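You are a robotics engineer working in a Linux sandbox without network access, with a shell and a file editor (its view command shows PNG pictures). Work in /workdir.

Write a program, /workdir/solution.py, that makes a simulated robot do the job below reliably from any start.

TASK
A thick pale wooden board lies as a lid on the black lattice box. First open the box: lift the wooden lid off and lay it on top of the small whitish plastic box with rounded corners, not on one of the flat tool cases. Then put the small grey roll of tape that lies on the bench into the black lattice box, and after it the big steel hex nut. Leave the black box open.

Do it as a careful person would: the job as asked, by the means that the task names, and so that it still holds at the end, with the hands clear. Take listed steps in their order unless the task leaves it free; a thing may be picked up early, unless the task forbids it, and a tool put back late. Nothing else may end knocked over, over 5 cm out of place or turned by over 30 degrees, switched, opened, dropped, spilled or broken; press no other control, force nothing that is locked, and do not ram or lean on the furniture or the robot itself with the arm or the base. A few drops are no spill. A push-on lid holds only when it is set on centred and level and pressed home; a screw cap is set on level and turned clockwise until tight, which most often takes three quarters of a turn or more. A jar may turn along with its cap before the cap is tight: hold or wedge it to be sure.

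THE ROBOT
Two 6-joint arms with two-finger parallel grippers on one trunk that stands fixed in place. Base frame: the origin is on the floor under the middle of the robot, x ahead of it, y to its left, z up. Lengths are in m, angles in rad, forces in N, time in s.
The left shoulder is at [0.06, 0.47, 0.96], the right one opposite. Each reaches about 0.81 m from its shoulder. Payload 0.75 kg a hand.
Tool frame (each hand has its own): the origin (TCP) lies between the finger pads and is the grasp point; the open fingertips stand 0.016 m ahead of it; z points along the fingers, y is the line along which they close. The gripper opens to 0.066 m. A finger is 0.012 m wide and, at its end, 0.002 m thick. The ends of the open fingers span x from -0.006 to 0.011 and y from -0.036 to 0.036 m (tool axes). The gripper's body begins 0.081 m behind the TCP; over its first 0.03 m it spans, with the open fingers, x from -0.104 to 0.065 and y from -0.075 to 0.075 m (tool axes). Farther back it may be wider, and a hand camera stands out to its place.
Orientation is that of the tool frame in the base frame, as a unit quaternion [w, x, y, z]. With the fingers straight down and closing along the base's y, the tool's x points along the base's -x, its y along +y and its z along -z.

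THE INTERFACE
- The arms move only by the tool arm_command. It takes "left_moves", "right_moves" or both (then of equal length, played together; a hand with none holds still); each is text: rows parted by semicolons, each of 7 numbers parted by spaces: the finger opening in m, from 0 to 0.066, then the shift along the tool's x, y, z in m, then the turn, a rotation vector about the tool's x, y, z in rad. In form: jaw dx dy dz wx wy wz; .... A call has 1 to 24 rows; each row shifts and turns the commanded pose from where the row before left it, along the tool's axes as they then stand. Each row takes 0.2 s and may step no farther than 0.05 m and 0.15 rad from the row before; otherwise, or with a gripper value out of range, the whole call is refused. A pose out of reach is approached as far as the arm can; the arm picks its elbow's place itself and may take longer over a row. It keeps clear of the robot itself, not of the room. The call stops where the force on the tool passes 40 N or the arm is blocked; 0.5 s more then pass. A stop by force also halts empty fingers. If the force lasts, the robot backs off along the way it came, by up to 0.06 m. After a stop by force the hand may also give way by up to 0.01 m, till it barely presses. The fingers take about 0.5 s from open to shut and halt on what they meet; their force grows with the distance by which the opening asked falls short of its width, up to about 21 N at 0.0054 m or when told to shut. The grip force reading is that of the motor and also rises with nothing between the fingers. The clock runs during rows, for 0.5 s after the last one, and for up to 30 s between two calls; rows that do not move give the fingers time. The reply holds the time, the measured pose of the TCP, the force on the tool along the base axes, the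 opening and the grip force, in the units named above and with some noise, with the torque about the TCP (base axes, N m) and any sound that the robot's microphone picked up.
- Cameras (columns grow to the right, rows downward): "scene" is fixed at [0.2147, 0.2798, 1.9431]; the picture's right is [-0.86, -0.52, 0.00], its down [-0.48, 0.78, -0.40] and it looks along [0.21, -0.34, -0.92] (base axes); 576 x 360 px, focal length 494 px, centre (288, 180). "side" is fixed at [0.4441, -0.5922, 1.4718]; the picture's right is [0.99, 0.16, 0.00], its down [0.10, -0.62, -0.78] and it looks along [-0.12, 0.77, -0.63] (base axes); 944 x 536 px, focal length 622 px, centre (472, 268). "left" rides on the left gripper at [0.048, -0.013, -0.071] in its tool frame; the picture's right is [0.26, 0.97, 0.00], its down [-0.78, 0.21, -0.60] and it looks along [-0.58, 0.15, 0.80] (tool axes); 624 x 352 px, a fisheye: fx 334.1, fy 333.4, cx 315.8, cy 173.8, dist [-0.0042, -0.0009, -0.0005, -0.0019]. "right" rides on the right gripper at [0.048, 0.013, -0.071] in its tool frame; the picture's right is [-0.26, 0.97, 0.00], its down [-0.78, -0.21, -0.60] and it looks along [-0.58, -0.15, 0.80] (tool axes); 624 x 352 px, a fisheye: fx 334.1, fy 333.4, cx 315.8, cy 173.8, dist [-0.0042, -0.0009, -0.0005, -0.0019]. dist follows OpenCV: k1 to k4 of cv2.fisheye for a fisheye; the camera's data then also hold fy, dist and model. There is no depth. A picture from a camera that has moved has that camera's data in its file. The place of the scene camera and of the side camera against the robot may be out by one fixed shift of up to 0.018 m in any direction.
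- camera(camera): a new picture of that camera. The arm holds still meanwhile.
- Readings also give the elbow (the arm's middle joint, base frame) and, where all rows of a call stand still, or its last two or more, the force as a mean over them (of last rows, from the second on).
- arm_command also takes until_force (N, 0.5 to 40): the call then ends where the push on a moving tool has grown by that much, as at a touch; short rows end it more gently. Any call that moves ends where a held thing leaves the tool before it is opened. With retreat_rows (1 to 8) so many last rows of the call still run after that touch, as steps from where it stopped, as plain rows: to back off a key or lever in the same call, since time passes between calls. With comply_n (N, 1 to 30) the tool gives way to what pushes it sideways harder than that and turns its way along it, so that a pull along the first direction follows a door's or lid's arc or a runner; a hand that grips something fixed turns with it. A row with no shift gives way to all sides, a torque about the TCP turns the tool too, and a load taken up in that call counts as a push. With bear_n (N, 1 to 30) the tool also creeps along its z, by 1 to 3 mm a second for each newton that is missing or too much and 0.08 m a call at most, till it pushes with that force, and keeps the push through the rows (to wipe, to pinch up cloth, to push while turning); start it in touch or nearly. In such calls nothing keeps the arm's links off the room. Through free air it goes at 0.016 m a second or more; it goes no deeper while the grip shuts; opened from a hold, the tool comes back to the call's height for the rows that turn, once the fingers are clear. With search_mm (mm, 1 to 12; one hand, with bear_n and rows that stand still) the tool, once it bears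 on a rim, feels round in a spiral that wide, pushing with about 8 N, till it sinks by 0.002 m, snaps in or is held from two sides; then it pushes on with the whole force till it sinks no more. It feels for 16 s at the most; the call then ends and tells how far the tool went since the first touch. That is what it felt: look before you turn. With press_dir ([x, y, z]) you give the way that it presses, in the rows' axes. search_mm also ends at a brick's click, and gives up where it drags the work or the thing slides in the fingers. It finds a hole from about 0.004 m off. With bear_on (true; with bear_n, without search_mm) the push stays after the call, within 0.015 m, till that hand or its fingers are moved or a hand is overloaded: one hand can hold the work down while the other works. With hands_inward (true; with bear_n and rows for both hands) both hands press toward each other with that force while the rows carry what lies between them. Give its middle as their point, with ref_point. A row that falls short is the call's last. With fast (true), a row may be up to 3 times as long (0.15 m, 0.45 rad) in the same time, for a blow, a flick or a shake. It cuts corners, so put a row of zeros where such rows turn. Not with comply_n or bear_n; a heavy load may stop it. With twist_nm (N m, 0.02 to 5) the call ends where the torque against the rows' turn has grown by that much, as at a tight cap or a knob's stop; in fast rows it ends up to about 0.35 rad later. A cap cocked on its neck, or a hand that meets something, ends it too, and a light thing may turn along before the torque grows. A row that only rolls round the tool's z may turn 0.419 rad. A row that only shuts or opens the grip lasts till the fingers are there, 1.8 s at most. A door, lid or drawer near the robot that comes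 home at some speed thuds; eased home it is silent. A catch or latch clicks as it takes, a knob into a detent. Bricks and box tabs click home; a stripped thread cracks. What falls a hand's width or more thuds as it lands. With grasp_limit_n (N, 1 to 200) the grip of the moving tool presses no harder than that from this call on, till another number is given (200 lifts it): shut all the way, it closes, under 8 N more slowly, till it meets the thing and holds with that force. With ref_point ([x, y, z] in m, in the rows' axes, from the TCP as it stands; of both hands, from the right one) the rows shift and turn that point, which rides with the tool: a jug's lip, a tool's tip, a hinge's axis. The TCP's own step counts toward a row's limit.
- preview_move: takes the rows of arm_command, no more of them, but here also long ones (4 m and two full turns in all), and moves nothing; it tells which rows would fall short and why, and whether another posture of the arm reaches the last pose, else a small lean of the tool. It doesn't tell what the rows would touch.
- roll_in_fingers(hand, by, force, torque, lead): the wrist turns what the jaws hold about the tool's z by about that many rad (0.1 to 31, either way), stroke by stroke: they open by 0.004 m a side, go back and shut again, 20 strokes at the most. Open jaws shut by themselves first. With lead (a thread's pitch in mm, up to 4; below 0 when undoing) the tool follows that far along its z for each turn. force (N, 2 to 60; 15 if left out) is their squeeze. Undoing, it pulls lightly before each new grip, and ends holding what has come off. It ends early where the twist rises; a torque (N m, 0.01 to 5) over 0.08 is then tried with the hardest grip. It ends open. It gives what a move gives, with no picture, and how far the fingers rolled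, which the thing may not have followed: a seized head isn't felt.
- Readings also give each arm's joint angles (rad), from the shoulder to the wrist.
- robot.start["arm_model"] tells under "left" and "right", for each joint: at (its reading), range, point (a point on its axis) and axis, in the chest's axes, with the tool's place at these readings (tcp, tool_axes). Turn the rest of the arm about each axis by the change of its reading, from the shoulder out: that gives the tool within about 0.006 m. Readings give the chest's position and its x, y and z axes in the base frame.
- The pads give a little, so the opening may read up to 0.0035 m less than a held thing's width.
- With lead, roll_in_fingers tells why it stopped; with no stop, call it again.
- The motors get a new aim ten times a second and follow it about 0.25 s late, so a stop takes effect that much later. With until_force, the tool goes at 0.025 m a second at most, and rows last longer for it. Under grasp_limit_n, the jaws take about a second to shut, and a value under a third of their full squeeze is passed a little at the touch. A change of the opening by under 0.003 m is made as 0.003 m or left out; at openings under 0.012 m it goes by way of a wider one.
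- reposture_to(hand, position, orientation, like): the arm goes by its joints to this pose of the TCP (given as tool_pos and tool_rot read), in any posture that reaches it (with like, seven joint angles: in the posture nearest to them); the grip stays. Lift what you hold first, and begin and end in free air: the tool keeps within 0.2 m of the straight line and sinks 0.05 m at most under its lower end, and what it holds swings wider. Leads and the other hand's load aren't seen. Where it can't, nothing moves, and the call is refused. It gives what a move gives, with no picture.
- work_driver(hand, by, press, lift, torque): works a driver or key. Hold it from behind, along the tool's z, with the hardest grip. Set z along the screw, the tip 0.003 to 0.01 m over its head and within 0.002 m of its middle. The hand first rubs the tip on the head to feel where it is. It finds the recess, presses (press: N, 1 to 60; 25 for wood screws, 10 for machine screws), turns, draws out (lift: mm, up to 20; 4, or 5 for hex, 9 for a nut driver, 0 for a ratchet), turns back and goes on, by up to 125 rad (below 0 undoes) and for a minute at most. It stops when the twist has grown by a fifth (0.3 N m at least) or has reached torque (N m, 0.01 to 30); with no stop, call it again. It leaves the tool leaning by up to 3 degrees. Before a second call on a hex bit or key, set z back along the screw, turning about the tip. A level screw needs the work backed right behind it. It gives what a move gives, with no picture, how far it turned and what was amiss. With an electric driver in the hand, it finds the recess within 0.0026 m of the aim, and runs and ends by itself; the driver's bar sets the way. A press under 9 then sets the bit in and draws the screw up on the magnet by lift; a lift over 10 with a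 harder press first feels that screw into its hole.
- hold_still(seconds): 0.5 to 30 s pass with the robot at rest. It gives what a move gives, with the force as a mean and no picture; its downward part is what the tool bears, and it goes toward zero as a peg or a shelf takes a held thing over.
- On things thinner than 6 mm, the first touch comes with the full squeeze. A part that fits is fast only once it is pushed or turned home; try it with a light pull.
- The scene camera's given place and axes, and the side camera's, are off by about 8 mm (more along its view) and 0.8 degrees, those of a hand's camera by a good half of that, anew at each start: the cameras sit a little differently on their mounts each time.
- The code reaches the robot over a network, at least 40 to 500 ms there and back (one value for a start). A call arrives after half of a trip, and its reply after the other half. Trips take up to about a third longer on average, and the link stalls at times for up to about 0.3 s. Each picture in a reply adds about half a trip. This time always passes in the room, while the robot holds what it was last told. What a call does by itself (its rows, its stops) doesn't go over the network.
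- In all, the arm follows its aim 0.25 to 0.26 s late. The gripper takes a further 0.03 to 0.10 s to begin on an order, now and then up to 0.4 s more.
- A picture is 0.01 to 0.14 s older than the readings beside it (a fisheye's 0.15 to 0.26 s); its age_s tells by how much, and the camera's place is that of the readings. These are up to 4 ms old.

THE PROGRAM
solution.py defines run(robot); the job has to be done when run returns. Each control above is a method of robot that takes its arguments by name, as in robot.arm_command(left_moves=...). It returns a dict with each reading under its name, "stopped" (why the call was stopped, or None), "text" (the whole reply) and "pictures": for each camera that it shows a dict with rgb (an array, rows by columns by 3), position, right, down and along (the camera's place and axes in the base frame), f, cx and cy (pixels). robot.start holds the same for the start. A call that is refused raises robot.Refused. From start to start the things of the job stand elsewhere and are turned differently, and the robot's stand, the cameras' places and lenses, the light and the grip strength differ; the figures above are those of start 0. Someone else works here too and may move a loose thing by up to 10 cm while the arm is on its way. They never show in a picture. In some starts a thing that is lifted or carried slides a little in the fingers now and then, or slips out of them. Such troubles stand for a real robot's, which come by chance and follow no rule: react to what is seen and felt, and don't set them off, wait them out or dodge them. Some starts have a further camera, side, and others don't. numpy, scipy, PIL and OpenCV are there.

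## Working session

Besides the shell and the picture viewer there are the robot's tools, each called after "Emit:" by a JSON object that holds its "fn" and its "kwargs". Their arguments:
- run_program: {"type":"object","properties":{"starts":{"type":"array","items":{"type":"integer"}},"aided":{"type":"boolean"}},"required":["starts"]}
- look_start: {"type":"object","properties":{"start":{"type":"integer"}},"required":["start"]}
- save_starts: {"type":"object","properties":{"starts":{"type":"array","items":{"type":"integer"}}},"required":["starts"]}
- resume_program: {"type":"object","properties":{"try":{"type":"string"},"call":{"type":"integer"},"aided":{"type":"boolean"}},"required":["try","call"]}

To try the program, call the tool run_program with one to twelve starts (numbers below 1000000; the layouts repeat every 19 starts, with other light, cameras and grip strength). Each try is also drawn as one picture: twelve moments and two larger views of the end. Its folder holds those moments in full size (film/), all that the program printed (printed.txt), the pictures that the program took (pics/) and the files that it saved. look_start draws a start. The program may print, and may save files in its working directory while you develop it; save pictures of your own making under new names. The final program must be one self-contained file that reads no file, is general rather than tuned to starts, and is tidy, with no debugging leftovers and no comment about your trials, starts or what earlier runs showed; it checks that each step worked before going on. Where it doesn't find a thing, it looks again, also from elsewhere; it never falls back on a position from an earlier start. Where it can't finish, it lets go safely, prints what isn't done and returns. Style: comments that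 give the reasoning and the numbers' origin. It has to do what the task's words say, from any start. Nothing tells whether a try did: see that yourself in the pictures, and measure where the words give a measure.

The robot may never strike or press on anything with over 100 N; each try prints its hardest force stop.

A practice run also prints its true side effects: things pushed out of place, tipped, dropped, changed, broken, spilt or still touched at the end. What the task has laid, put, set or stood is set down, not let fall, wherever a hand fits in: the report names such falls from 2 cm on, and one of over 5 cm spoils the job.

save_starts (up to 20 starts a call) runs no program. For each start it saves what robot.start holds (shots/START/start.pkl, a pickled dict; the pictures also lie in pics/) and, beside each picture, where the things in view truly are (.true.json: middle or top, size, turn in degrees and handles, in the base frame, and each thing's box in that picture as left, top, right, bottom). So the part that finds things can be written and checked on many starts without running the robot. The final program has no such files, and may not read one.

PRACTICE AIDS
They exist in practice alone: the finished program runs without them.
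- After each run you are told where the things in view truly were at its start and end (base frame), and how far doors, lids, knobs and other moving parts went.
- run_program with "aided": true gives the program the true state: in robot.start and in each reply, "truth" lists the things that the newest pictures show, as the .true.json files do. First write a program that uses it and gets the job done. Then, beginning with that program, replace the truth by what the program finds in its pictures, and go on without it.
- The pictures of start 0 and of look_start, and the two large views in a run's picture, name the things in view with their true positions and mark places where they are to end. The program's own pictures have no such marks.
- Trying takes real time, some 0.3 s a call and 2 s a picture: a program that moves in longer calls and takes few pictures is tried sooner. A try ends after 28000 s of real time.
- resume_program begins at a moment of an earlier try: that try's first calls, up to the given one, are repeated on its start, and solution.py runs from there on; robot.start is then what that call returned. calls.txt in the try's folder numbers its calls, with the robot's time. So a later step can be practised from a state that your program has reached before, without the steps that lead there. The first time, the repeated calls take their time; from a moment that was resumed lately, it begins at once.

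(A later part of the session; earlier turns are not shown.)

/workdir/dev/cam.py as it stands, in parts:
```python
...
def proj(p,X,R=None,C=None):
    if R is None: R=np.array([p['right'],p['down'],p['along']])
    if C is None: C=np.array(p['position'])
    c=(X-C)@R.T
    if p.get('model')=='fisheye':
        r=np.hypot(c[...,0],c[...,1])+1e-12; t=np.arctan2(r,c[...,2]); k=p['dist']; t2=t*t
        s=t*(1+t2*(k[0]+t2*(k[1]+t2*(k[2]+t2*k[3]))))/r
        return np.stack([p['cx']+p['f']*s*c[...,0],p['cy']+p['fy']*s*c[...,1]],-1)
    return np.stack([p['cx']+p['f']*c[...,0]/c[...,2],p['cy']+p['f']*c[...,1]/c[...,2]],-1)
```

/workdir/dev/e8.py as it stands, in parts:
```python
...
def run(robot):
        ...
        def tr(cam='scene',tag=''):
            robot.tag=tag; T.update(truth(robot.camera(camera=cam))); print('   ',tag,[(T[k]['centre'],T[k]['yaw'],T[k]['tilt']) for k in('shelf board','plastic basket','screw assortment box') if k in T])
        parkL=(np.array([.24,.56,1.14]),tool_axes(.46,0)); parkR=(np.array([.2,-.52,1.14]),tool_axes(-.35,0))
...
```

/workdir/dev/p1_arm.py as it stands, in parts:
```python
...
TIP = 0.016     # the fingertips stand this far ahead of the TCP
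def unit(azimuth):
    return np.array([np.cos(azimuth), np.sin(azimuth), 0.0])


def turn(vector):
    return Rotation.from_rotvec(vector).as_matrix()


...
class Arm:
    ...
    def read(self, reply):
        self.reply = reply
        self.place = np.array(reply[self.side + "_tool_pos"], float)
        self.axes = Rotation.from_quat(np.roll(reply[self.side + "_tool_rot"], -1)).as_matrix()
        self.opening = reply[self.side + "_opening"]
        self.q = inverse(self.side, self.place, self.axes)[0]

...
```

View /workdir/dev/m1.png

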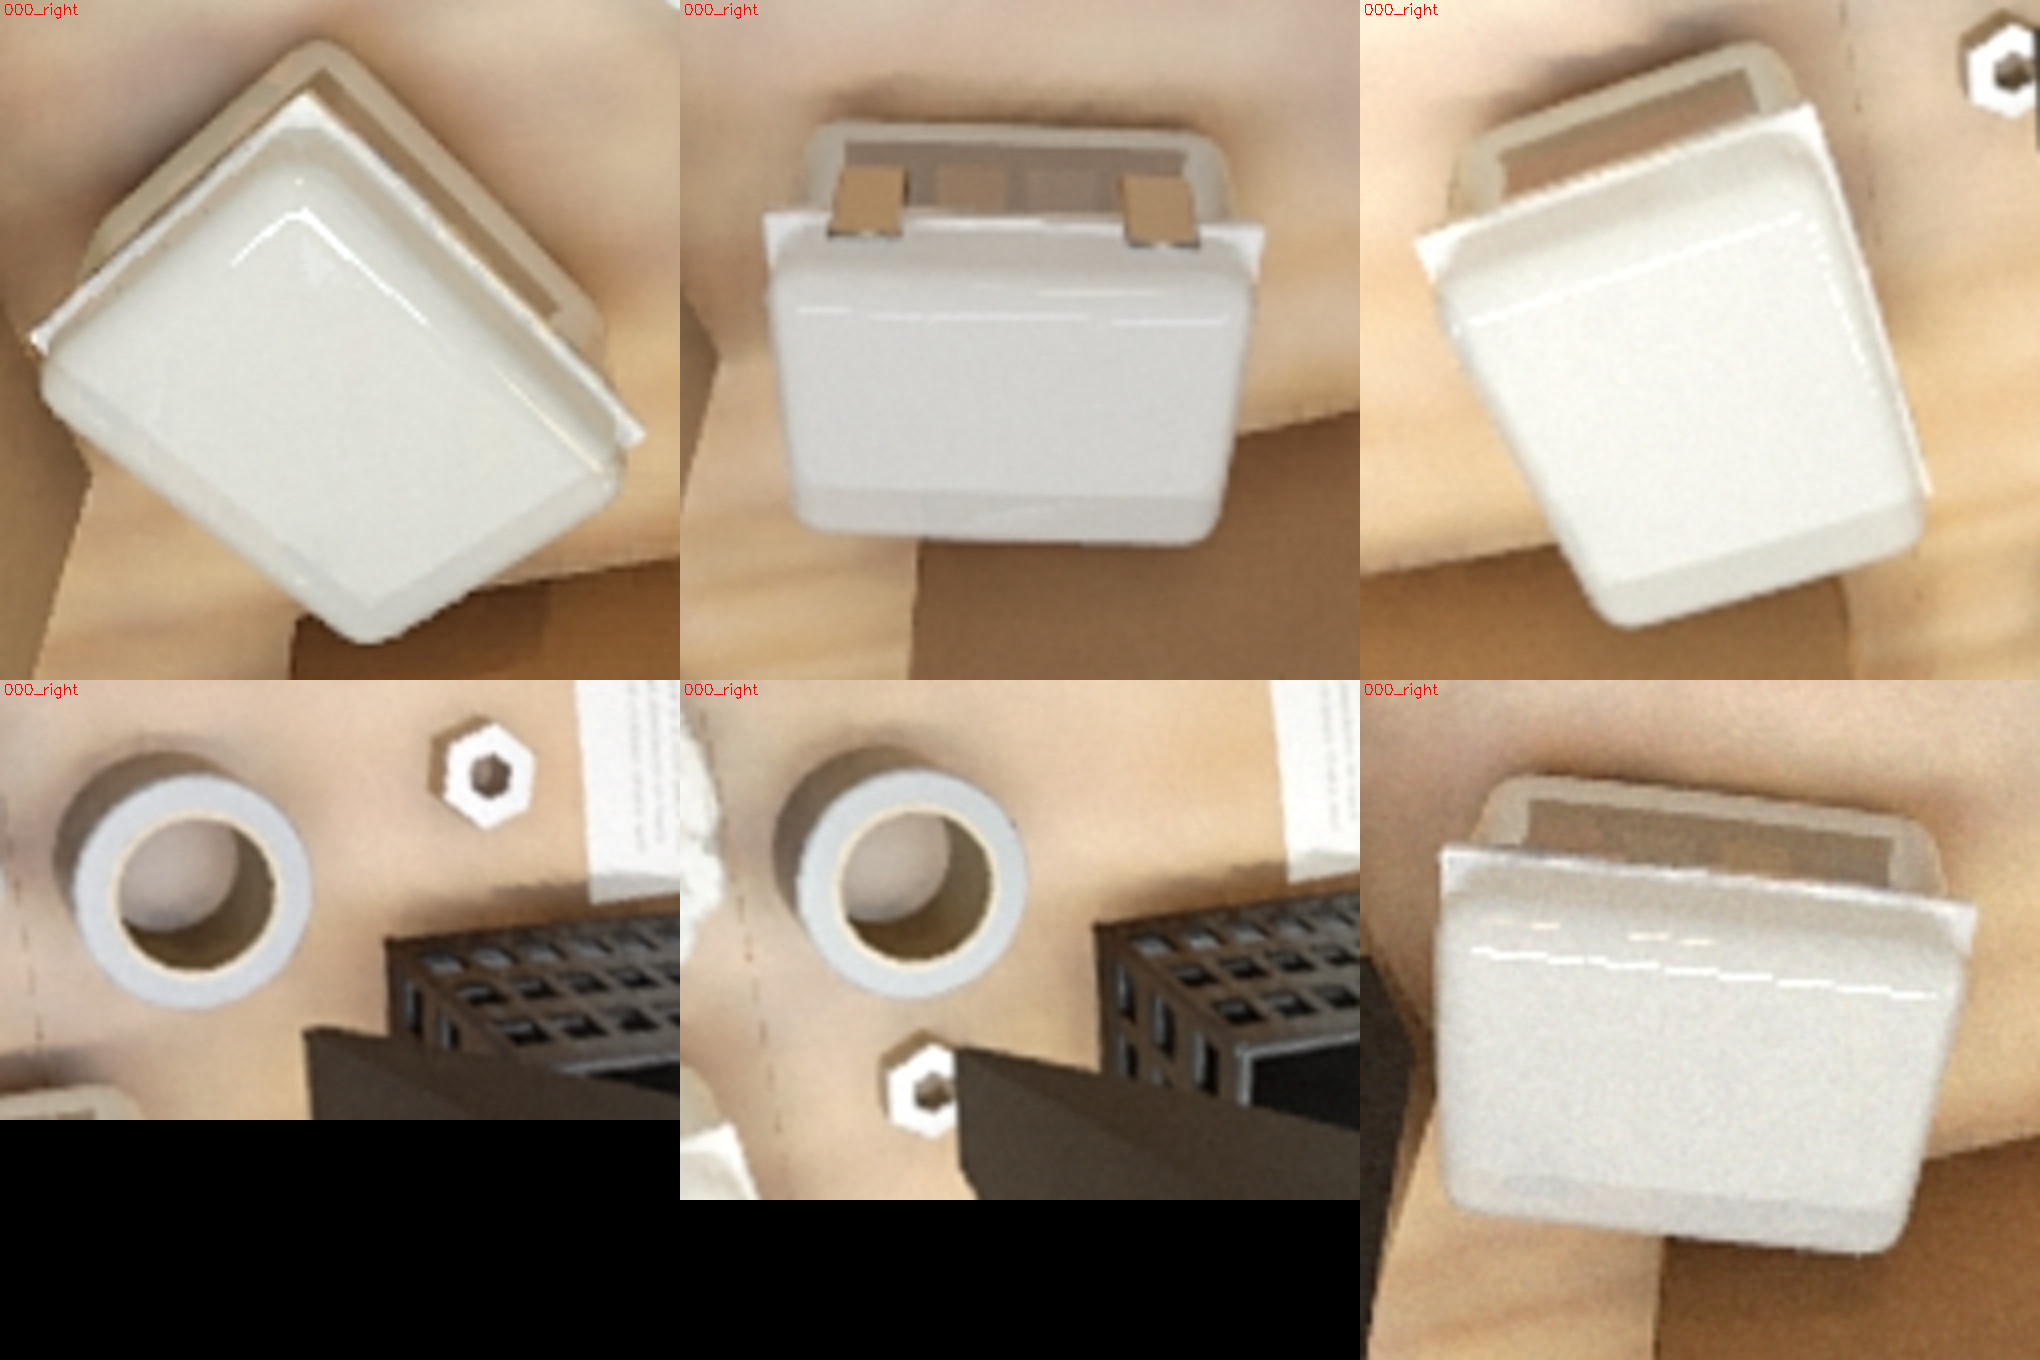

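```bash
cd /workdir/dev; cat > p2_see.py <<'E'


# ---------------------------------------------------------------- pictures

class View:
    """A picture (as Lab colours) with the camera that took it."""

    def __init__(self, picture):
        self.picture = picture
        self.eye = np.array(picture["position"], float)
        self.axes = np.array([picture["right"], picture["down"], picture["along"]], float)
        rgb = cv2.GaussianBlur(picture["rgb"].astype(np.float32) / 255, (0, 0), 0.7)
        self.lab = cv2.cvtColor(rgb, cv2.COLOR_RGB2Lab)
        self.clear = np.zeros(rgb.shape[:2], np.uint8)     # 1 where nothing known is in the way
        self.clear[2:-2, 2:-2] = 1
        self.pivot = self.eye

    def pixels(self, points):
        p, c = self.picture, (points - self.eye) @ self.axes.T
        if p.get("model") == "fisheye":
            radius = np.hypot(c[..., 0], c[..., 1]) + 1e-9
            angle = np.minimum(np.arctan2(radius, c[..., 2]), 1.5)
            scale = angle * np.polyval([*p["dist"][::-1], 1], angle**2) / radius
        else:
            scale = 1 / np.maximum(c[..., 2], 1e-3)
        return c[..., :2] * scale[..., None] * [p["f"], p.get("fy", p["f"])] + [p["cx"] - 0.5, p["cy"] - 0.5]

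    def colours(self, pixels):
        return lookup(self.lab, pixels)

    def sees(self, pixels):
        return lookup(self.clear, pixels, cv2.INTER_NEAREST) > 0

    def cover(self, corners):
        """Mark the picture as hidden by the convex body with these corners."""
        rim = silhouette(corners, self.eye)
        points = along_edges(rim, np.roll(rim, -1, 0), 0.006)[0]
        outline = [self.pixels(points).round().astype(np.int32)]
        cv2.fillPoly(self.clear, outline, 0)
        cv2.polylines(self.clear, outline, True, 0, 5)


def lookup(image, pixels, how=cv2.INTER_LINEAR):
    grid = pixels.astype(np.float32).reshape(len(pixels), -1, 2)
    return cv2.remap(image, grid, None, how).reshape(pixels.shape[:-1] + image.shape[2:])


def silhouette(corners, eye):
    """Those corners of a convex body that outline it for this eye, clockwise as seen."""
    rays = corners - eye
    rays /= np.linalg.norm(rays, axis=1)[:, None]
    ahead = rays.mean(0) / np.linalg.norm(rays.mean(0))
    across = np.linalg.svd(ahead[None])[2][1]
    flat = rays @ np.array([across, np.cross(ahead, across)]).T / np.maximum(rays @ ahead, 0.02)[:, None]
    return corners[cv2.convexHull(flat.astype(np.float32), returnPoints=False)[:, 0]]


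def along_edges(starts, ends, spacing):
    """Points spread along these edges, and the edges' directions there."""
    lengths = np.linalg.norm(ends - starts, axis=1) + 1e-9
    total = np.cumsum(lengths)
    marks = np.arange(spacing / 2, total[-1], spacing)
    edge = np.searchsorted(total, marks)
    directions = (ends - starts)[edge] / lengths[edge, None]
    return ends[edge] - directions * (total[edge] - marks)[:, None], directions


def match_edges(view, edges, place, spread, contrast, reaches):
    """Find the few numbers for which a model's edges lie on edges of the picture.

    place(numbers) gives the model's position and axes, spread says how unsure each number is,
    and edges(eye) gives points and directions of the edges that show from an eye in the model's
    frame. Each round reads the contrast across every edge point, up to reach pixels to both sides,
    and then tries thousands of changes of the numbers against that table, closing in on the best.
    Returns the numbers, the mean edge score there (0 to 1) and the share of edge points in view.
    """
    random = np.random.default_rng(0)
    spread = np.asarray(spread, float)
    numbers, score, share = np.zeros(len(spread)), 0.0, 0.0
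    for reach in reaches:
        position, axes = place(numbers)
        points, directions = edges((view.eye - position) @ axes)
        pixels = view.pixels(position + points @ axes.T)
        tangent = view.pixels(position + (points + 1e-4 * directions) @ axes.T) - pixels
        tangent /= np.linalg.norm(tangent, axis=1)[:, None] + 1e-12
        outward = tangent[:, ::-1] * [1, -1]
        offsets = np.arange(-reach - 2, reach + 2.1, 0.5)
        probes = pixels[:, None] + offsets[:, None] * outward[:, None]
        seen = view.sees(probes)
        share = seen[:, len(offsets) // 2].mean()
        if seen.any(1).sum() < 8:
            return numbers, 0.0, share
        colours = sum(view.colours(probes + k * tangent[:, None]) for k in (-1.5, 0, 1.5)) / 3
        strength = contrast(colours[:, :-4], colours[:, 4:]).astype(np.float32) * (seen[:, :-4] & seen[:, 4:])
        # Strong edges count alike, yet keep their peak; hidden places count as a weak edge.
        table = strength / (cv2.dilate(strength, np.ones((1, 9))) + 4.0)
        table[~(seen[:, :-4] & seen[:, 4:])] = 0.25
        slopes = []
        for change in np.diag(spread) * 0.01:
            position, axes = place(numbers + change)
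            slopes.append(((view.pixels(position + points @ axes.T) - pixels) * outward).sum(1) * 100)
        slopes = np.array(slopes)[:, seen.any(1)]
        table, seen = table[seen.any(1)], seen[seen.any(1), 2:-2]
        rows = np.arange(len(table))
        mean = np.zeros(len(spread))
        scatter = np.linalg.inv(np.eye(len(spread)) + slopes @ slopes.T / len(rows) * (1.5 / reach)**2)
        for _ in range(12):
            blur = np.sqrt(np.mean((scatter @ slopes) * slopes) * len(spread))
            soft = cv2.GaussianBlur(table, (0, 1), max(0.25 * blur, 0.3) * 2)
            tries = mean + random.standard_normal((3000, len(spread))) @ np.linalg.cholesky(scatter).T
            columns = np.clip(2 * (tries @ slopes + reach) + 0.5, 0, table.shape[1] - 1).astype(int)
            value = soft[rows, columns].mean(1) - 0.004 * ((numbers / spread + tries)**2).sum(1)
            best = tries[np.argsort(value)[-40:]]
            mean, scatter = best.mean(0), 0.75 * np.cov(best.T) + 0.25 * scatter
        columns = np.clip(2 * (mean @ slopes + reach) + 0.5, 0, table.shape[1] - 1).astype(int)
        score = (table[rows, columns] * seen[rows, columns]).sum() / max(seen[rows, columns].sum(), 1)
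        numbers = numbers + mean * spread
    return numbers, score, share


def any_contrast(inside, outside):
    return np.linalg.norm((outside - inside) * [1, 1.5, 1.5], axis=-1)


def dark_inside(inside, outside):
    return np.maximum(outside[..., 0] - inside[..., 0], 0)
E
cat > vis.py <<'E'
import pickle,json,glob,sys
for f in ('p1_arm.py','p2_see.py'): exec(open('/workdir/dev/'+f).read())
np.set_printoptions(precision=4,suppress=True,linewidth=200)
rad=np.radians
def start(s): return pickle.load(open(f'/workdir/shots/{s}/start.pkl','rb'))
def true_start(s):
    th={}
    for f in glob.glob(f'/workdir/shots/{s}/pics/*.true.json'):
        for t in json.load(open(f))['things']: th[t['name']]=t
    return th
def pose(r,h): return np.array(r[h+'_tool_pos'],float),Rotation.from_quat(np.roll(r[h+'_tool_rot'],-1)).as_matrix()
def canvas(v,k=1): return cv2.resize(np.ascontiguousarray(v.picture['rgb'][...,::-1]),None,fx=k,fy=k,interpolation=cv2.INTER_CUBIC)
def dots(im,v,pts,col,k=1,r=1):
    px=v.pixels(pts)
    for p,s in zip(px,v.sees(px)): cv2.circle(im,tuple(np.round(((p+.5)*k-.5)*16).astype(int).clip(-1e6,1e6).astype(int)),r*12,col if s else (255,0,255),-1,cv2.LINE_AA,4)
def sheet(ims,cols,out):
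    H=max(i.shape[0] for i in ims);W=max(i.shape[1] for i in ims);rows=(len(ims)+cols-1)//cols
    M=np.zeros((rows*H,cols*W,3),np.uint8)
    for k,i in enumerate(ims): M[k//cols*H:k//cols*H+i.shape[0],k%cols*W:k%cols*W+i.shape[1]]=i
    cv2.imwrite(out,M)
def label(im,t,y=16): cv2.putText(im,t,(4,y),0,.5,(0,0,0),3); cv2.putText(im,t,(4,y),0,.5,(0,255,255),1); return im
E
cat > t4.py <<'E'
exec(open('/workdir/dev/vis.py').read())
def fe(P):
    # P: tip x+,x-, y outer,y inner, slopes
    S=[];E=[]
    for s in(1,-1):
        a=np.array([P[0],s*P[1],.016]); b=a+.045*np.array([P[2],s*P[3],-1])
        c=np.array([P[4],s*P[5],.016]); d=c+.045*np.array([P[6],s*P[7],-1])
        for u,w in((b,a),(a,c),(c,d)):
            S.append(u if s<0 else w);E.append(w if s<0 else u)
    return along_edges(np.array(S),np.array(E),.0015)
P=[.005,.035,.36,.44,-.005,.033,-.36,.1]
ims=[]
for s in (0,2,8,16):
  for h in('left','right'):
    d=start(s); v=View(d['pictures'][h]); p,R=pose(d,h); im=canvas(v)
    pts,dr=fe(P); dots(im,v,p+pts@R.T,(0,0,255))
    n,sc,sh=match_edges(v,lambda e:fe(P),lambda n:(p+R@n,R),[.003,.003,.004],dark_inside,(30,8))
    dots(im,v,p+(pts+n)@R.T,(0,255,0)); print(s,h,n*1000,sc,sh); ims.append(im)
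sheet(ims,3,'m1.png')
E
time python t4.py
```

```text
0 left [ 2.9455 -2.8862 -3.2478] 0.46943861773224915 1.0
0 right [ 1.3839 -1.0539 -2.3851] 0.5013705921821854 1.0
2 left [ 4.6525 -2.3899 -4.496 ] 0.4176789368090986 1.0
2 right [0.9533 4.7358 2.8243] 0.42307847211150085 1.0
8 left [ 2.8001 -1.1876  0.7291] 0.4158060502032844 1.0
8 right [ 3.2257 -0.5668  7.4841] 0.30691056024460567 1.0
16 left [4.0022 5.1133 0.8301] 0.452179733587771 1.0
16 right [-0.2601  6.0472  0.0732] 0.46165912654124147 1.0
real	0m1.607s
user	0m2.412s
sys	0m0.326s
```

View /workdir/dev/m1.png

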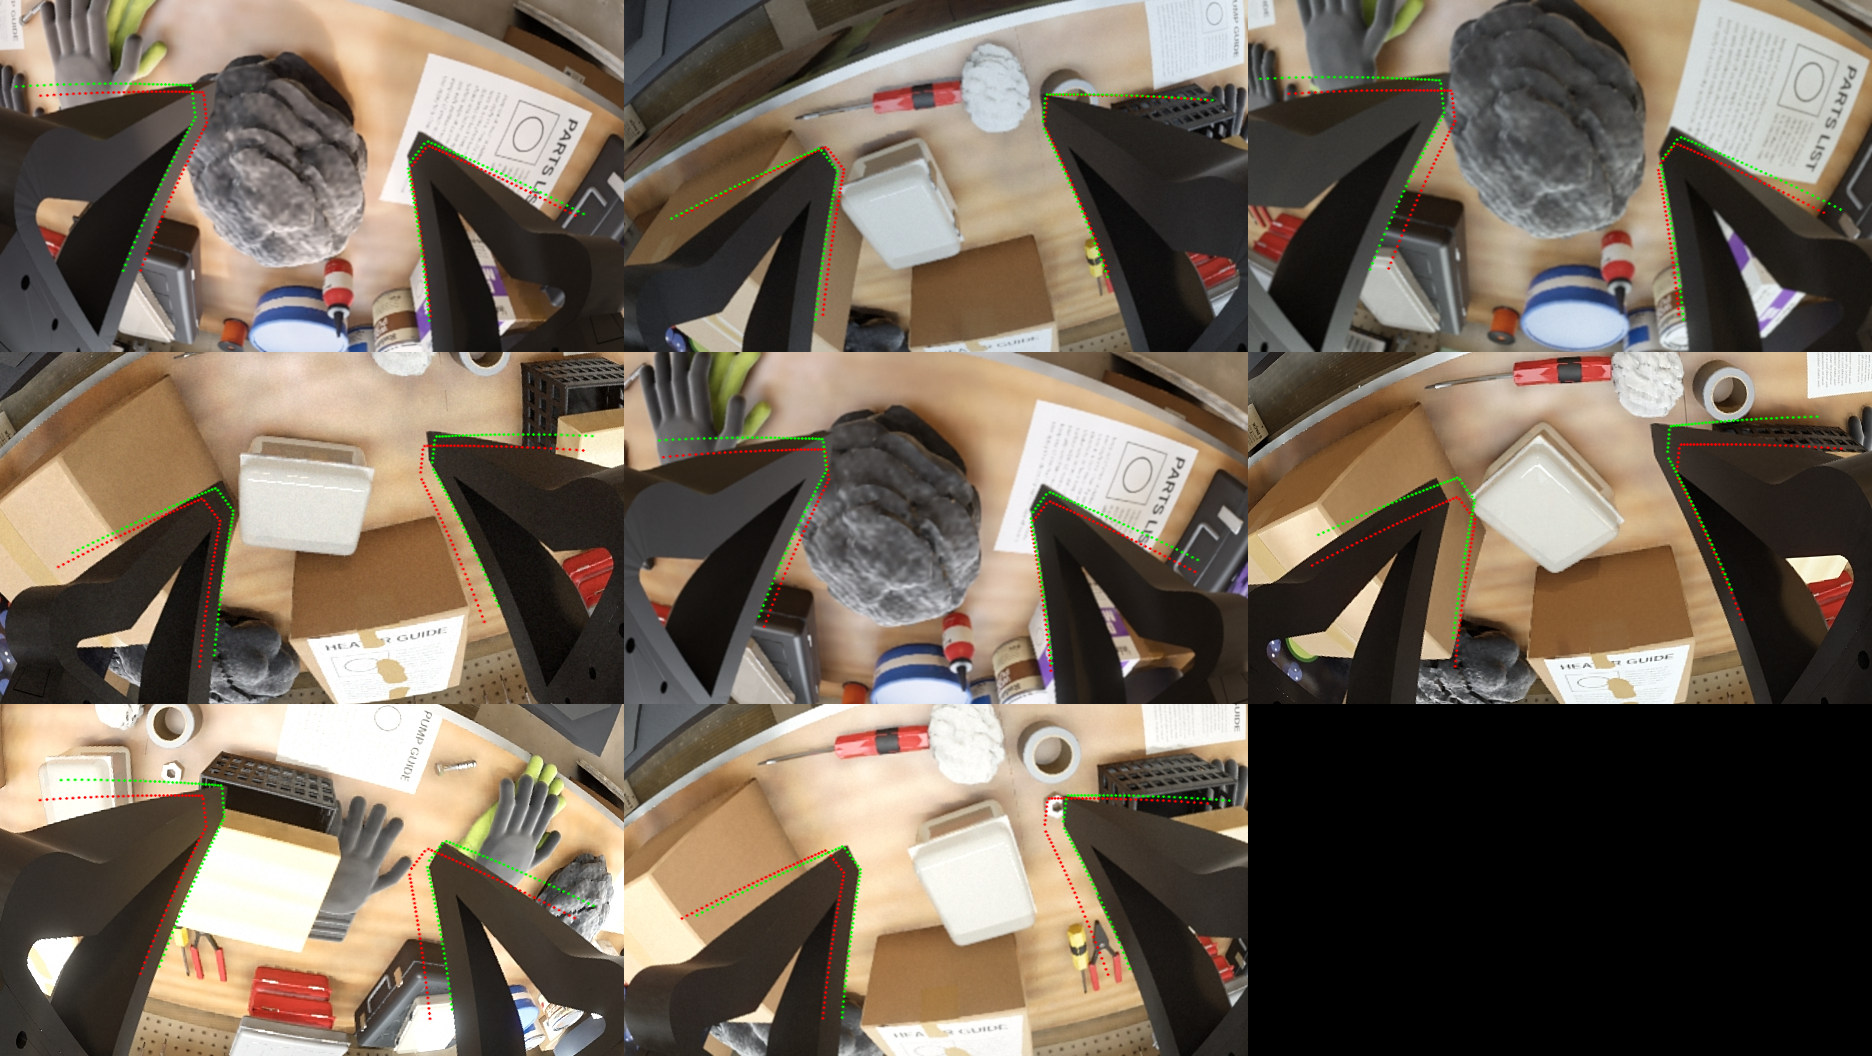

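```bash
cd /workdir/dev; cat > t4.py <<'E'
exec(open('/workdir/dev/vis.py').read())
from scipy.optimize import least_squares
def segs(P):
    S=[];E=[]
    for s in(1,-1):
        a=np.array([P[0],s*P[1],.016]); b=a+.04*np.array([P[2],s*P[3],-1])
        c=np.array([P[4],s*P[5],.016]); d=c+.04*np.array([P[6],s*P[7],-1])
        for u,w in((b,a),(a,c),(c,d)):
            S.append(u if s<0 else w);E.append(w if s<0 else u)
    return np.array(S),np.array(E)
def fe(P): return along_edges(*segs(P),.0015)
def fixed(P):
    S,E=segs(P); u=np.linspace(.1,.9,9)[:,None,None]
    return (S+u*(E-S)).reshape(-1,3),np.tile(E-S,(9,1))
P=np.array([.0075,.0345,.2,.44,-.002,.033,-.36,.1])
D=[(s,h,View(start(s)['pictures'][h]),*pose(start(s),h)) for s in range(19) for h in('left','right')]
for it in range(3):
    obs=[];N=[]
    for s,h,v,p,R in D:
        n,sc,sh=match_edges(v,lambda e:fe(P),lambda n:(p+R@n,R),[.003,.003,.004],dark_inside,(30,8))
        pts,dr=fixed(P); px=v.pixels(p+(pts+n)@R.T); t=v.pixels(p+(pts+n+.001*dr)@R.T)-px; t/=np.linalg.norm(t,axis=1)[:,None]; o=t[:,::-1]*[1,-1]
        off=np.arange(-9,9.01,.25); c=v.colours(px[:,None]+off[:,None]*o[:,None])[...,0]; g=c[:,8:]-c[:,:-8]
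        k=g.argmax(1); ok=g.max(1)>12
        obs.append((px+off[k+4,None]*o,o,ok)); N.append(n)
    def res(x):
        pts,_=fixed(x[:8]); r=[]
        for (s,h,v,p,R),(m,o,ok),n in zip(D,obs,x[8:].reshape(-1,3)): r.append((((v.pixels(p+(pts+n)@R.T)-m)*o).sum(1))[ok])
        return np.r_[np.concatenate(r),x[8:].reshape(-1,3).mean(0)*2e4,(x[1]-.0345)*2e3,(x[3]-.44)*30,(x[7]-.1)*30]
    sol=least_squares(res,np.r_[P,np.ravel(N)],loss='soft_l1',f_scale=.7,x_scale=np.r_[[.001,.001,.03,.03]*2,[.001]*(3*len(D))]); P=sol.x[:8]; print(P,np.median(abs(sol.fun)),sol.x[8:].reshape(-1,3).std(0))
ims=[]
for (s,h,v,p,R),m in zip(D,sol.x[8:].reshape(-1,3)):
    n,sc,sh=match_edges(v,lambda e:fe(P),lambda n:(p+R@n,R),[.003,.003,.004],dark_inside,(30,8))
    print(s,h,np.round(n*1000,1),np.round((n-m)*1000,1),round(sc,2))
    if s in(0,2,8,16): im=canvas(v); dots(im,v,p+(fe(P)[0]+n)@R.T,(0,255,0)); ims.append(im)
sheet(ims,3,'m1.png')
E
time python t4.py
```

```text
[ 0.009   0.0332  0.1675  0.5557 -0.0011  0.033  -0.3622  0.0999] 0.28594620987324026 [0.0037 0.0028 0.0038]
[ 0.009   0.0333  0.1699  0.5431 -0.0013  0.0331 -0.3548  0.0962] 0.29698251578904095 [0.0037 0.0028 0.0039]
[ 0.0091  0.0332  0.1679  0.5506 -0.0013  0.0331 -0.3566  0.0967] 0.28340507645505486 [0.0037 0.0027 0.0037]
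0 left [-2.7  0.   7.7] [-0.2  0.1  1.4] 0.73
0 right [-2. -1. -2.] [-0.2 -0.1  1. ] 0.76
1 left [-0.1 -0.6  4. ] [-0.3  0.1  1.6] 0.72
1 right [-0.2 -0.9 -1.9] [-0.2 -0.1  1.1] 0.8
2 left [ 2.  -2.3  0.4] [-0.1  0.2  1.3] 0.75
2 right [-2.1  4.6  6.9] [-0.  -0.2  0.7] 0.8
3 left [1.6 3.8 7.1] [-0.3  0.3  1.6] 0.69
3 right [-7.7 -4.9  3.6] [-0.2 -0.   1.3] 0.75
4 left [ 3.9  0.3 -0.2] [-0.2  0.   1.3] 0.8
4 right [-0.7 -1.6  0. ] [-0.2 -0.1  1.2] 0.71
5 left [-1.1 -3.1  2.7] [-0.2  0.2  1. ] 0.64
5 right [-2.3  4.6  1.6] [-0.2 -0.1  1.1] 0.8
6 left [-2.1  1.3  6.4] [-0.3  0.   1.5] 0.72
6 right [ 0.1 -0.8 -1.3] [-0.1  0.1  1.2] 0.67
7 left [2.7 1.8 5.1] [-0.3  0.   1.5] 0.73
7 right [-2.8  1.8 -3.4] [-0.2  0.1  1.3] 0.78
8 left [-0.1 -1.2  5.1] [-0.3  0.1  1.8] 0.68
8 right [ 4.1 -6.3  2. ] [-0.3 -0.2  1.3] 0.73
9 left [-4.9  0.3 -5.9] [ 0.9  0.5 -1.3] 0.61
9 right [-1.2  2.3  5.4] [-0.2 -0.2  0.9] 0.66
10 left [1.8 1.9 0.1] [-0.1  0.3  1.2] 0.61
10 right [-3.3  0.7 -6.2] [-0.2 -0.1  1. ] 0.75
11 left [-5.2  0.1  1.2] [-0.2  0.2  1.2] 0.6
11 right [ 5.8 -0.8 -1.5] [-0.2  0.   1.4] 0.68
12 left [ 8.4 -2.3 -0.8] [-0.2  0.1  0.9] 0.58
12 right [-2.5  3.  -3.4] [-0.4 -0.1  1.6] 0.69
13 left [ 5.3 -2.5 -3. ] [-0.2  0.1  1.4] 0.81
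13 right [ 0.6 -1.  -1. ] [-0.4 -0.1  1.4] 0.7
14 left [ 4.6 -4.4 -5.3] [ 1.5 -1.7 -2.4] 0.54
14 right [-1.7  0.   0.6] [-0.2  0.   1.7] 0.76
15 left [ 6.2  1.5 -2.4] [-0.2  0.1  1.6] 0.76
15 right [ 3.9 -5.1 -1.2] [-0.2 -0.2  1.5] 0.76
16 left [0.4 5.1 0.2] [-0.2  0.1  1.3] 0.69
16 right [-3.9  6.   0.7] [-0.2 -0.   1.6] 0.73
17 left [ 3.5 -0.4  7.7] [-0.1  0.   1.2] 0.78
17 right [-2.8  1.7  0.3] [-0.2 -0.1  1.2] 0.8
18 left [-5.2 -1.3  8.9] [-0.3  0.1  1.7] 0.7
18 right [-5.7  1.2  5.4] [-0.2 -0.1  1.4] 0.72
real	0m23.261s
user	0m39.605s
sys	0m3.115s
```

View /workdir/dev/m1.png

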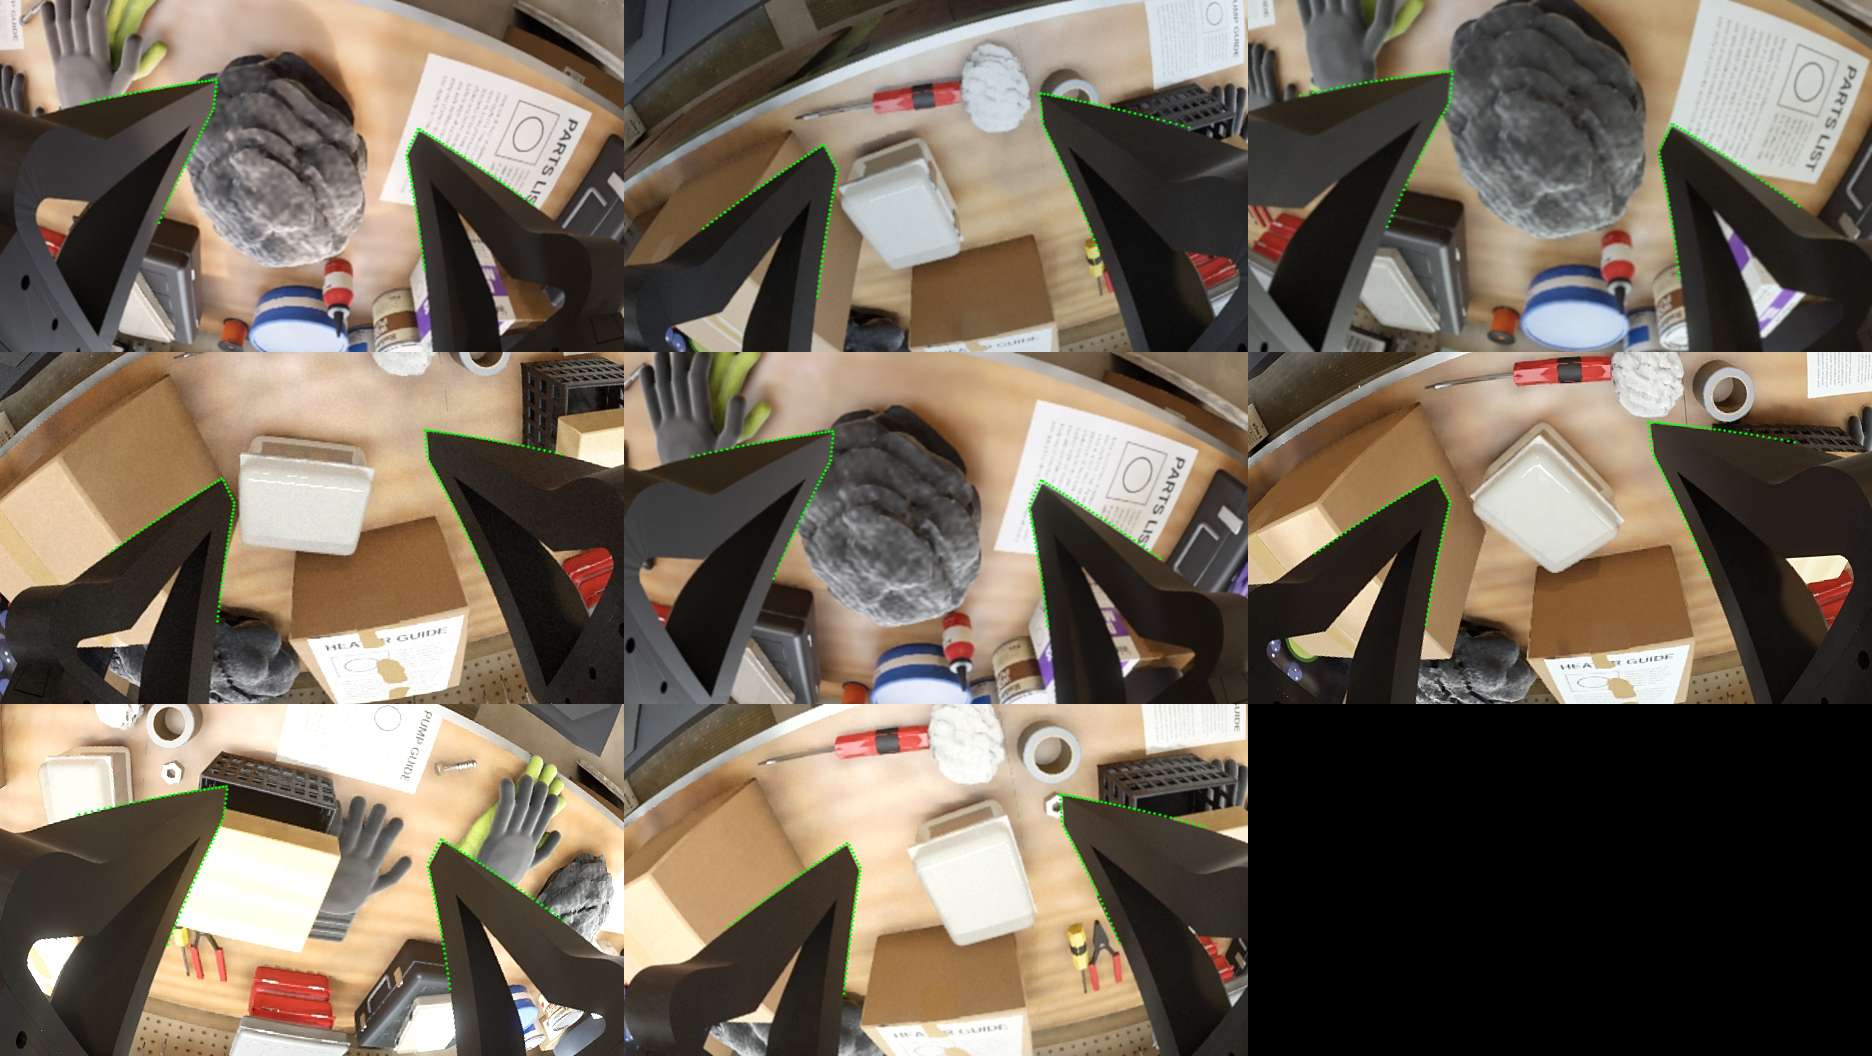

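```bash
cd /workdir/dev; cat > p3_things.py <<'E'


# ---------------------------------------------------------------- the things and their looks

BENCH = 0.81    # height of the bench top


def ring(radius, height, count=24):
    angles = 2 * np.pi * np.arange(count) / count
    return np.c_[radius * np.cos(angles), radius * np.sin(angles), np.full(count, height)]


def rectangle(half_x, half_y, height, rounding=0.0):
    """Outline at a height, counter-clockwise from above like a ring."""
    arc = np.linspace(0, np.pi / 2, 4) if rounding else [0.0]
    return np.array([[sx * (half_x - rounding), sy * (half_y - rounding), height] + rounding * unit(a + k * np.pi / 2)
                     for k, (sx, sy) in enumerate([(1, 1), (-1, 1), (-1, -1), (1, -1)]) for a in arc])


def block(half_x, half_y, half_z):
    return np.r_[rectangle(half_x, half_y, half_z), rectangle(half_x, half_y, -half_z)]


def loops(outlines, spacing):
    """Edge points of closed outlines, each clockwise as seen round the side that counts as inside."""
    return along_edges(np.concatenate(outlines), np.concatenate([np.roll(o, -1, 0) for o in outlines]), spacing)


def paler_inside(inside, outside):
    return np.maximum((outside - inside) @ [-1, 1, 0], 0)


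def yellower_inside(inside, outside):
    return np.maximum(inside[..., 2] - outside[..., 2], 0) + 0.2 * any_contrast(inside, outside)


def greyer_inside(inside, outside):
    return np.maximum((outside - inside) @ [-0.4, 1, 1], 0)


def finger_corners(opening, sign):
    """A finger as a wedge in tool axes, from its tip to 0.06 m behind (read off the hand cameras)."""
    inner = opening / 2
    return np.array([[0.009, inner, TIP], [-0.0013, inner, TIP], [0.019, inner + 0.033, TIP - 0.06],
                     [-0.0227, inner + 0.0058, TIP - 0.06], [0.026, inner + 0.0058, TIP - 0.06],
                     [-0.0227, inner + 0.033, TIP - 0.06]]) * [1, sign, 1]


def finger_edges(opening):
    starts, ends = [], []
    for sign in (1, -1):
        a, b, c, d = finger_corners(opening, sign)[:4]
        chain = np.array([b + (d - b) * 2 / 3, b, a, a + (c - a) * 2 / 3])[::sign]
        starts += list(chain[:-1])
        ends += list(chain[1:])
    return along_edges(np.array(starts), np.array(ends), 0.0015)


BOARD = block(0.08, 0.07, 0.02)
BASKET = block(0.10, 0.07, 0.045)
E
cat >> vis.py <<'E'
exec(open('/workdir/dev/p3_things.py').read())
class Eye:
    def __init__(s,st,h):
        v=View(st['pictures'][h]); p,R=pose(st,h)
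        n,s.sc,_=match_edges(v,lambda e:finger_edges(st[h+'_opening']),lambda n:(p+R@n,R),[.004]*3,dark_inside,(32,8))
        s.shift=n; s.mount=R.T@(v.eye-p); s.turn=v.axes@R
    def view(s,pic,opening=.066):
        v=View(pic); R=v.axes.T@s.turn; p=v.eye-R@s.mount; v.eye=v.eye-R@s.shift; v.pivot=p; v.tool=R
        for sg in(1,-1): v.cover(p+finger_corners(opening,sg)@R.T)
        return v
def tpose(t): return np.array(t['centre'],float),turn([0,0,rad(t['yaw'])])
def pics(L,cam):
    last=L[0][2]; T={t['name']:t for t in last.get('truth',[])}
    for i,(n,kw,r) in enumerate(L):
        if 'left_tool_pos' in r: last=r
        for t in r.get('truth') or []: T[t['name']]=t
        if n=='camera' and kw['camera']==cam: yield i,kw.get('tag',''),r['pictures'][cam],last,dict(T)
E
cat > t5.py <<'E'
exec(open('/workdir/dev/vis.py').read())
ims=[]
for f in sys.argv[1:]:
  L=pickle.load(open(f,'rb'))
  for h in('left','right'):
    e=Eye(L[0][2],h); print(f,h,e.shift*1000,e.sc)
    for i,tag,pic,last,T in pics(L,h):
        if tag not in('over','pre','in'): continue
        v=e.view(pic,last[h+'_opening']); c,A=tpose(T['shelf board'])
        def place(n):
            E=turn(n[3:]); return v.pivot+E.T@(c+n[:3]-v.pivot),E.T@A
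        if tag=='over': ed=lambda eye:loops([BOARD[:4][::-1]],.005); con=paler_inside
        else: ed=lambda eye:loops([silhouette(BOARD,eye)],.003); con=yellower_inside
        n,sc,sh=match_edges(v,ed,place,[.008]*3+[.05]*3,con,(60,20,6))
        print('  ',tag,'true-read mm',np.round(-n[:3]*1000,1),'E deg',np.round(np.degrees(n[3:]),1),'%.2f %.2f'%(sc,sh))
        im=canvas(v)
        for m,col in((n*0,(0,0,255)),(n,(0,255,0))):
            p,R=place(m); dots(im,v,p+ed((v.eye-p)@R)[0]@R.T,col)
        im[v.clear==0]//=2
        ims.append(label(im,tag))
sheet(ims,3,'m1.png')
E
time python t5.py ../runs/012_start*/log.pkl
```

```text
../runs/012_start0/log.pkl left [-2.5227 -0.0399  7.582 ] 0.7225333127108488
   over true-read mm [-4.8  4.7  2. ] E deg [0.2 1.4 0.5] 0.83 0.79
../runs/012_start0/log.pkl right [-1.8163 -1.0331 -2.0997] 0.7615347197561553
   pre true-read mm [-5.7  3.  -5. ] E deg [ 2.9  1.3 -0.9] 0.77 0.49
   in true-read mm [-5.3  2.6 -2.7] E deg [ 3.2  1.8 -0.6] 0.73 0.48
../runs/012_start6/log.pkl left [-1.769   1.2697  5.9745] 0.705171469486121
   over true-read mm [-1.   3.2 -0.8] E deg [1.2 0.1 1.2] 0.80 0.82
../runs/012_start6/log.pkl right [ 0.2848 -0.7791 -1.3474] 0.6539888670950225
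   pre true-read mm [-13.9   1.8 -11. ] E deg [-0.8  2.4  0.8] 0.79 0.56
   in true-read mm [-13.6   1.8  -9.1] E deg [-0.7  3.   0.9] 0.69 0.53
real	0m1.957s
user	0m2.725s
sys	0m0.255s
```

View /workdir/dev/m1.png

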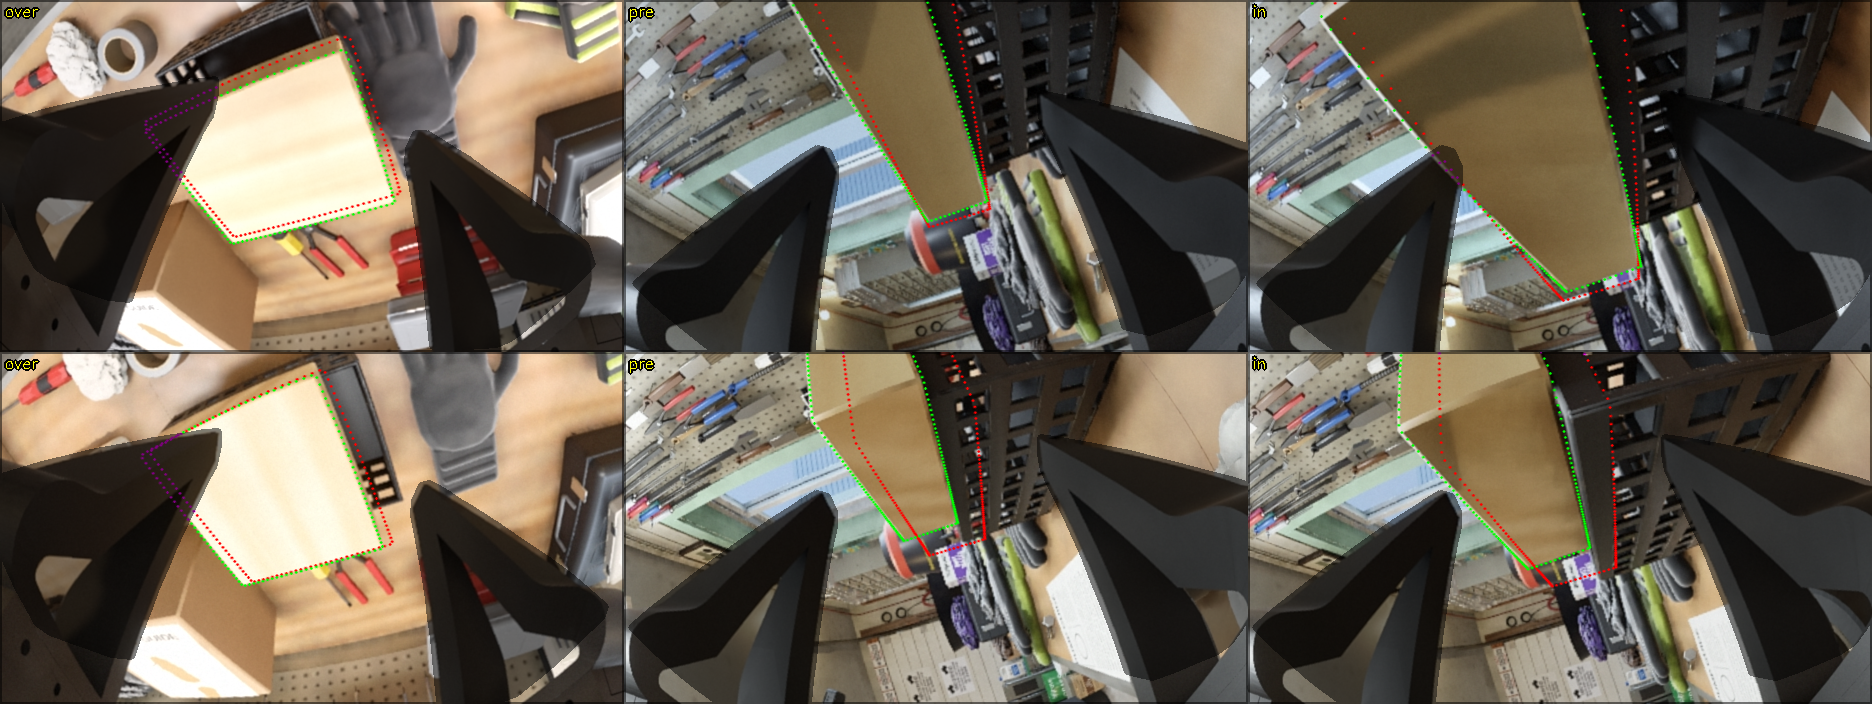

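Emit:
{"fn": "save_starts", "kwargs": {"starts": [19,20,21,22,23,24,25,26,27,28,29,30,31,32,33,34,35,36,37,38]}}

```text
shots/19: start.pkl, pics/000_scene.true.json, pics/000_right.true.json, pics/000_left.true.json, pics/000_side.true.json
shots/20: start.pkl, pics/000_scene.true.json, pics/000_right.true.json, pics/000_left.true.json, pics/000_side.true.json
shots/21: start.pkl, pics/000_scene.true.json, pics/000_right.true.json, pics/000_left.true.json, pics/000_side.true.json
shots/22: start.pkl, pics/000_scene.true.json, pics/000_right.true.json, pics/000_left.true.json, pics/000_side.true.json
shots/23: start.pkl, pics/000_scene.true.json, pics/000_right.true.json, pics/000_left.true.json, pics/000_side.true.json
shots/24: start.pkl, pics/000_scene.true.json, pics/000_right.true.json, pics/000_left.true.json, pics/000_side.true.json
shots/25: start.pkl, pics/000_scene.true.json, pics/000_right.true.json, pics/000_left.true.json, pics/000_side.true.json
shots/26: start.pkl, pics/000_scene.true.json, pics/000_right.true.json, pics/000_left.true.json, pics/000_side.true.json
shots/27: start.pkl, pics/000_scene.true.json, pics/000_right.true.json, pics/000_left.true.json, pics/000_side.true.json
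shots/28: start.pkl, pics/000_scene.true.json, pics/000_right.true.json, pics/000_left.true.json, pics/000_side.true.json
shots/29: start.pkl, pics/000_scene.true.json, pics/000_right.true.json, pics/000_left.true.json, pics/000_side.true.json
shots/30: start.pkl, pics/000_scene.true.json, pics/000_right.true.json, pics/000_left.true.json, pics/000_side.true.json
shots/31: start.pkl, pics/000_scene.true.json, pics/000_right.true.json, pics/000_left.true.json, pics/000_side.true.json
shots/32: start.pkl, pics/000_scene.true.json, pics/000_right.true.json, pics/000_left.true.json, pics/000_side.true.json
shots/33: start.pkl, pics/000_scene.true.json, pics/000_right.true.json, pics/000_left.true.json, pics/000_side.true.json
shots/34: start.pkl, pics/000_scene.true.json, pics/000_right.true.json, pics/000_left.true.json, pics/000_side.true.json
shots/35: start.pkl, pics/000_scene.true.json, pics/000_right.true.json, pics/000_left.true.json, pics/000_side.true.json
shots/36: start.pkl, pics/000_scene.true.json, pics/000_right.true.json, pics/000_left.true.json, pics/000_side.true.json
shots/37: start.pkl, pics/000_scene.true.json, pics/000_right.true.json, pics/000_left.true.json, pics/000_side.true.json
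shots/38: start.pkl, pics/000_scene.true.json, pics/000_right.true.json, pics/000_left.true.json, pics/000_side.true.json
```

Emit:
{"fn": "save_starts", "kwargs": {"starts": [39,40,41,42,43,44,45,46,47,48,49,50,51,52,53,54,55,56,57,58]}}

```text
shots/39: start.pkl, pics/000_scene.true.json, pics/000_right.true.json, pics/000_left.true.json, pics/000_side.true.json
shots/40: start.pkl, pics/000_scene.true.json, pics/000_right.true.json, pics/000_left.true.json, pics/000_side.true.json
shots/41: start.pkl, pics/000_scene.true.json, pics/000_right.true.json, pics/000_left.true.json, pics/000_side.true.json
shots/42: start.pkl, pics/000_scene.true.json, pics/000_right.true.json, pics/000_left.true.json, pics/000_side.true.json
shots/43: start.pkl, pics/000_scene.true.json, pics/000_right.true.json, pics/000_left.true.json, pics/000_side.true.json
shots/44: start.pkl, pics/000_scene.true.json, pics/000_right.true.json, pics/000_left.true.json, pics/000_side.true.json
shots/45: start.pkl, pics/000_scene.true.json, pics/000_right.true.json, pics/000_left.true.json, pics/000_side.true.json
shots/46: start.pkl, pics/000_scene.true.json, pics/000_right.true.json, pics/000_left.true.json, pics/000_side.true.json
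shots/47: start.pkl, pics/000_scene.true.json, pics/000_right.true.json, pics/000_left.true.json, pics/000_side.true.json
shots/48: start.pkl, pics/000_scene.true.json, pics/000_right.true.json, pics/000_left.true.json, pics/000_side.true.json
shots/49: start.pkl, pics/000_scene.true.json, pics/000_right.true.json, pics/000_left.true.json, pics/000_side.true.json
shots/50: start.pkl, pics/000_scene.true.json, pics/000_right.true.json, pics/000_left.true.json, pics/000_side.true.json
shots/51: start.pkl, pics/000_scene.true.json, pics/000_right.true.json, pics/000_left.true.json, pics/000_side.true.json
shots/52: start.pkl, pics/000_scene.true.json, pics/000_right.true.json, pics/000_left.true.json, pics/000_side.true.json
shots/53: start.pkl, pics/000_scene.true.json, pics/000_right.true.json, pics/000_left.true.json, pics/000_side.true.json
shots/54: start.pkl, pics/000_scene.true.json, pics/000_right.true.json, pics/000_left.true.json, pics/000_side.true.json
shots/55: start.pkl, pics/000_scene.true.json, pics/000_right.true.json, pics/000_left.true.json, pics/000_side.true.json
shots/56: start.pkl, pics/000_scene.true.json, pics/000_right.true.json, pics/000_left.true.json, pics/000_side.true.json
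shots/57: start.pkl, pics/000_scene.true.json, pics/000_right.true.json, pics/000_left.true.json, pics/000_side.true.json
shots/58: start.pkl, pics/000_scene.true.json, pics/000_right.true.json, pics/000_left.true.json, pics/000_side.true.json
```

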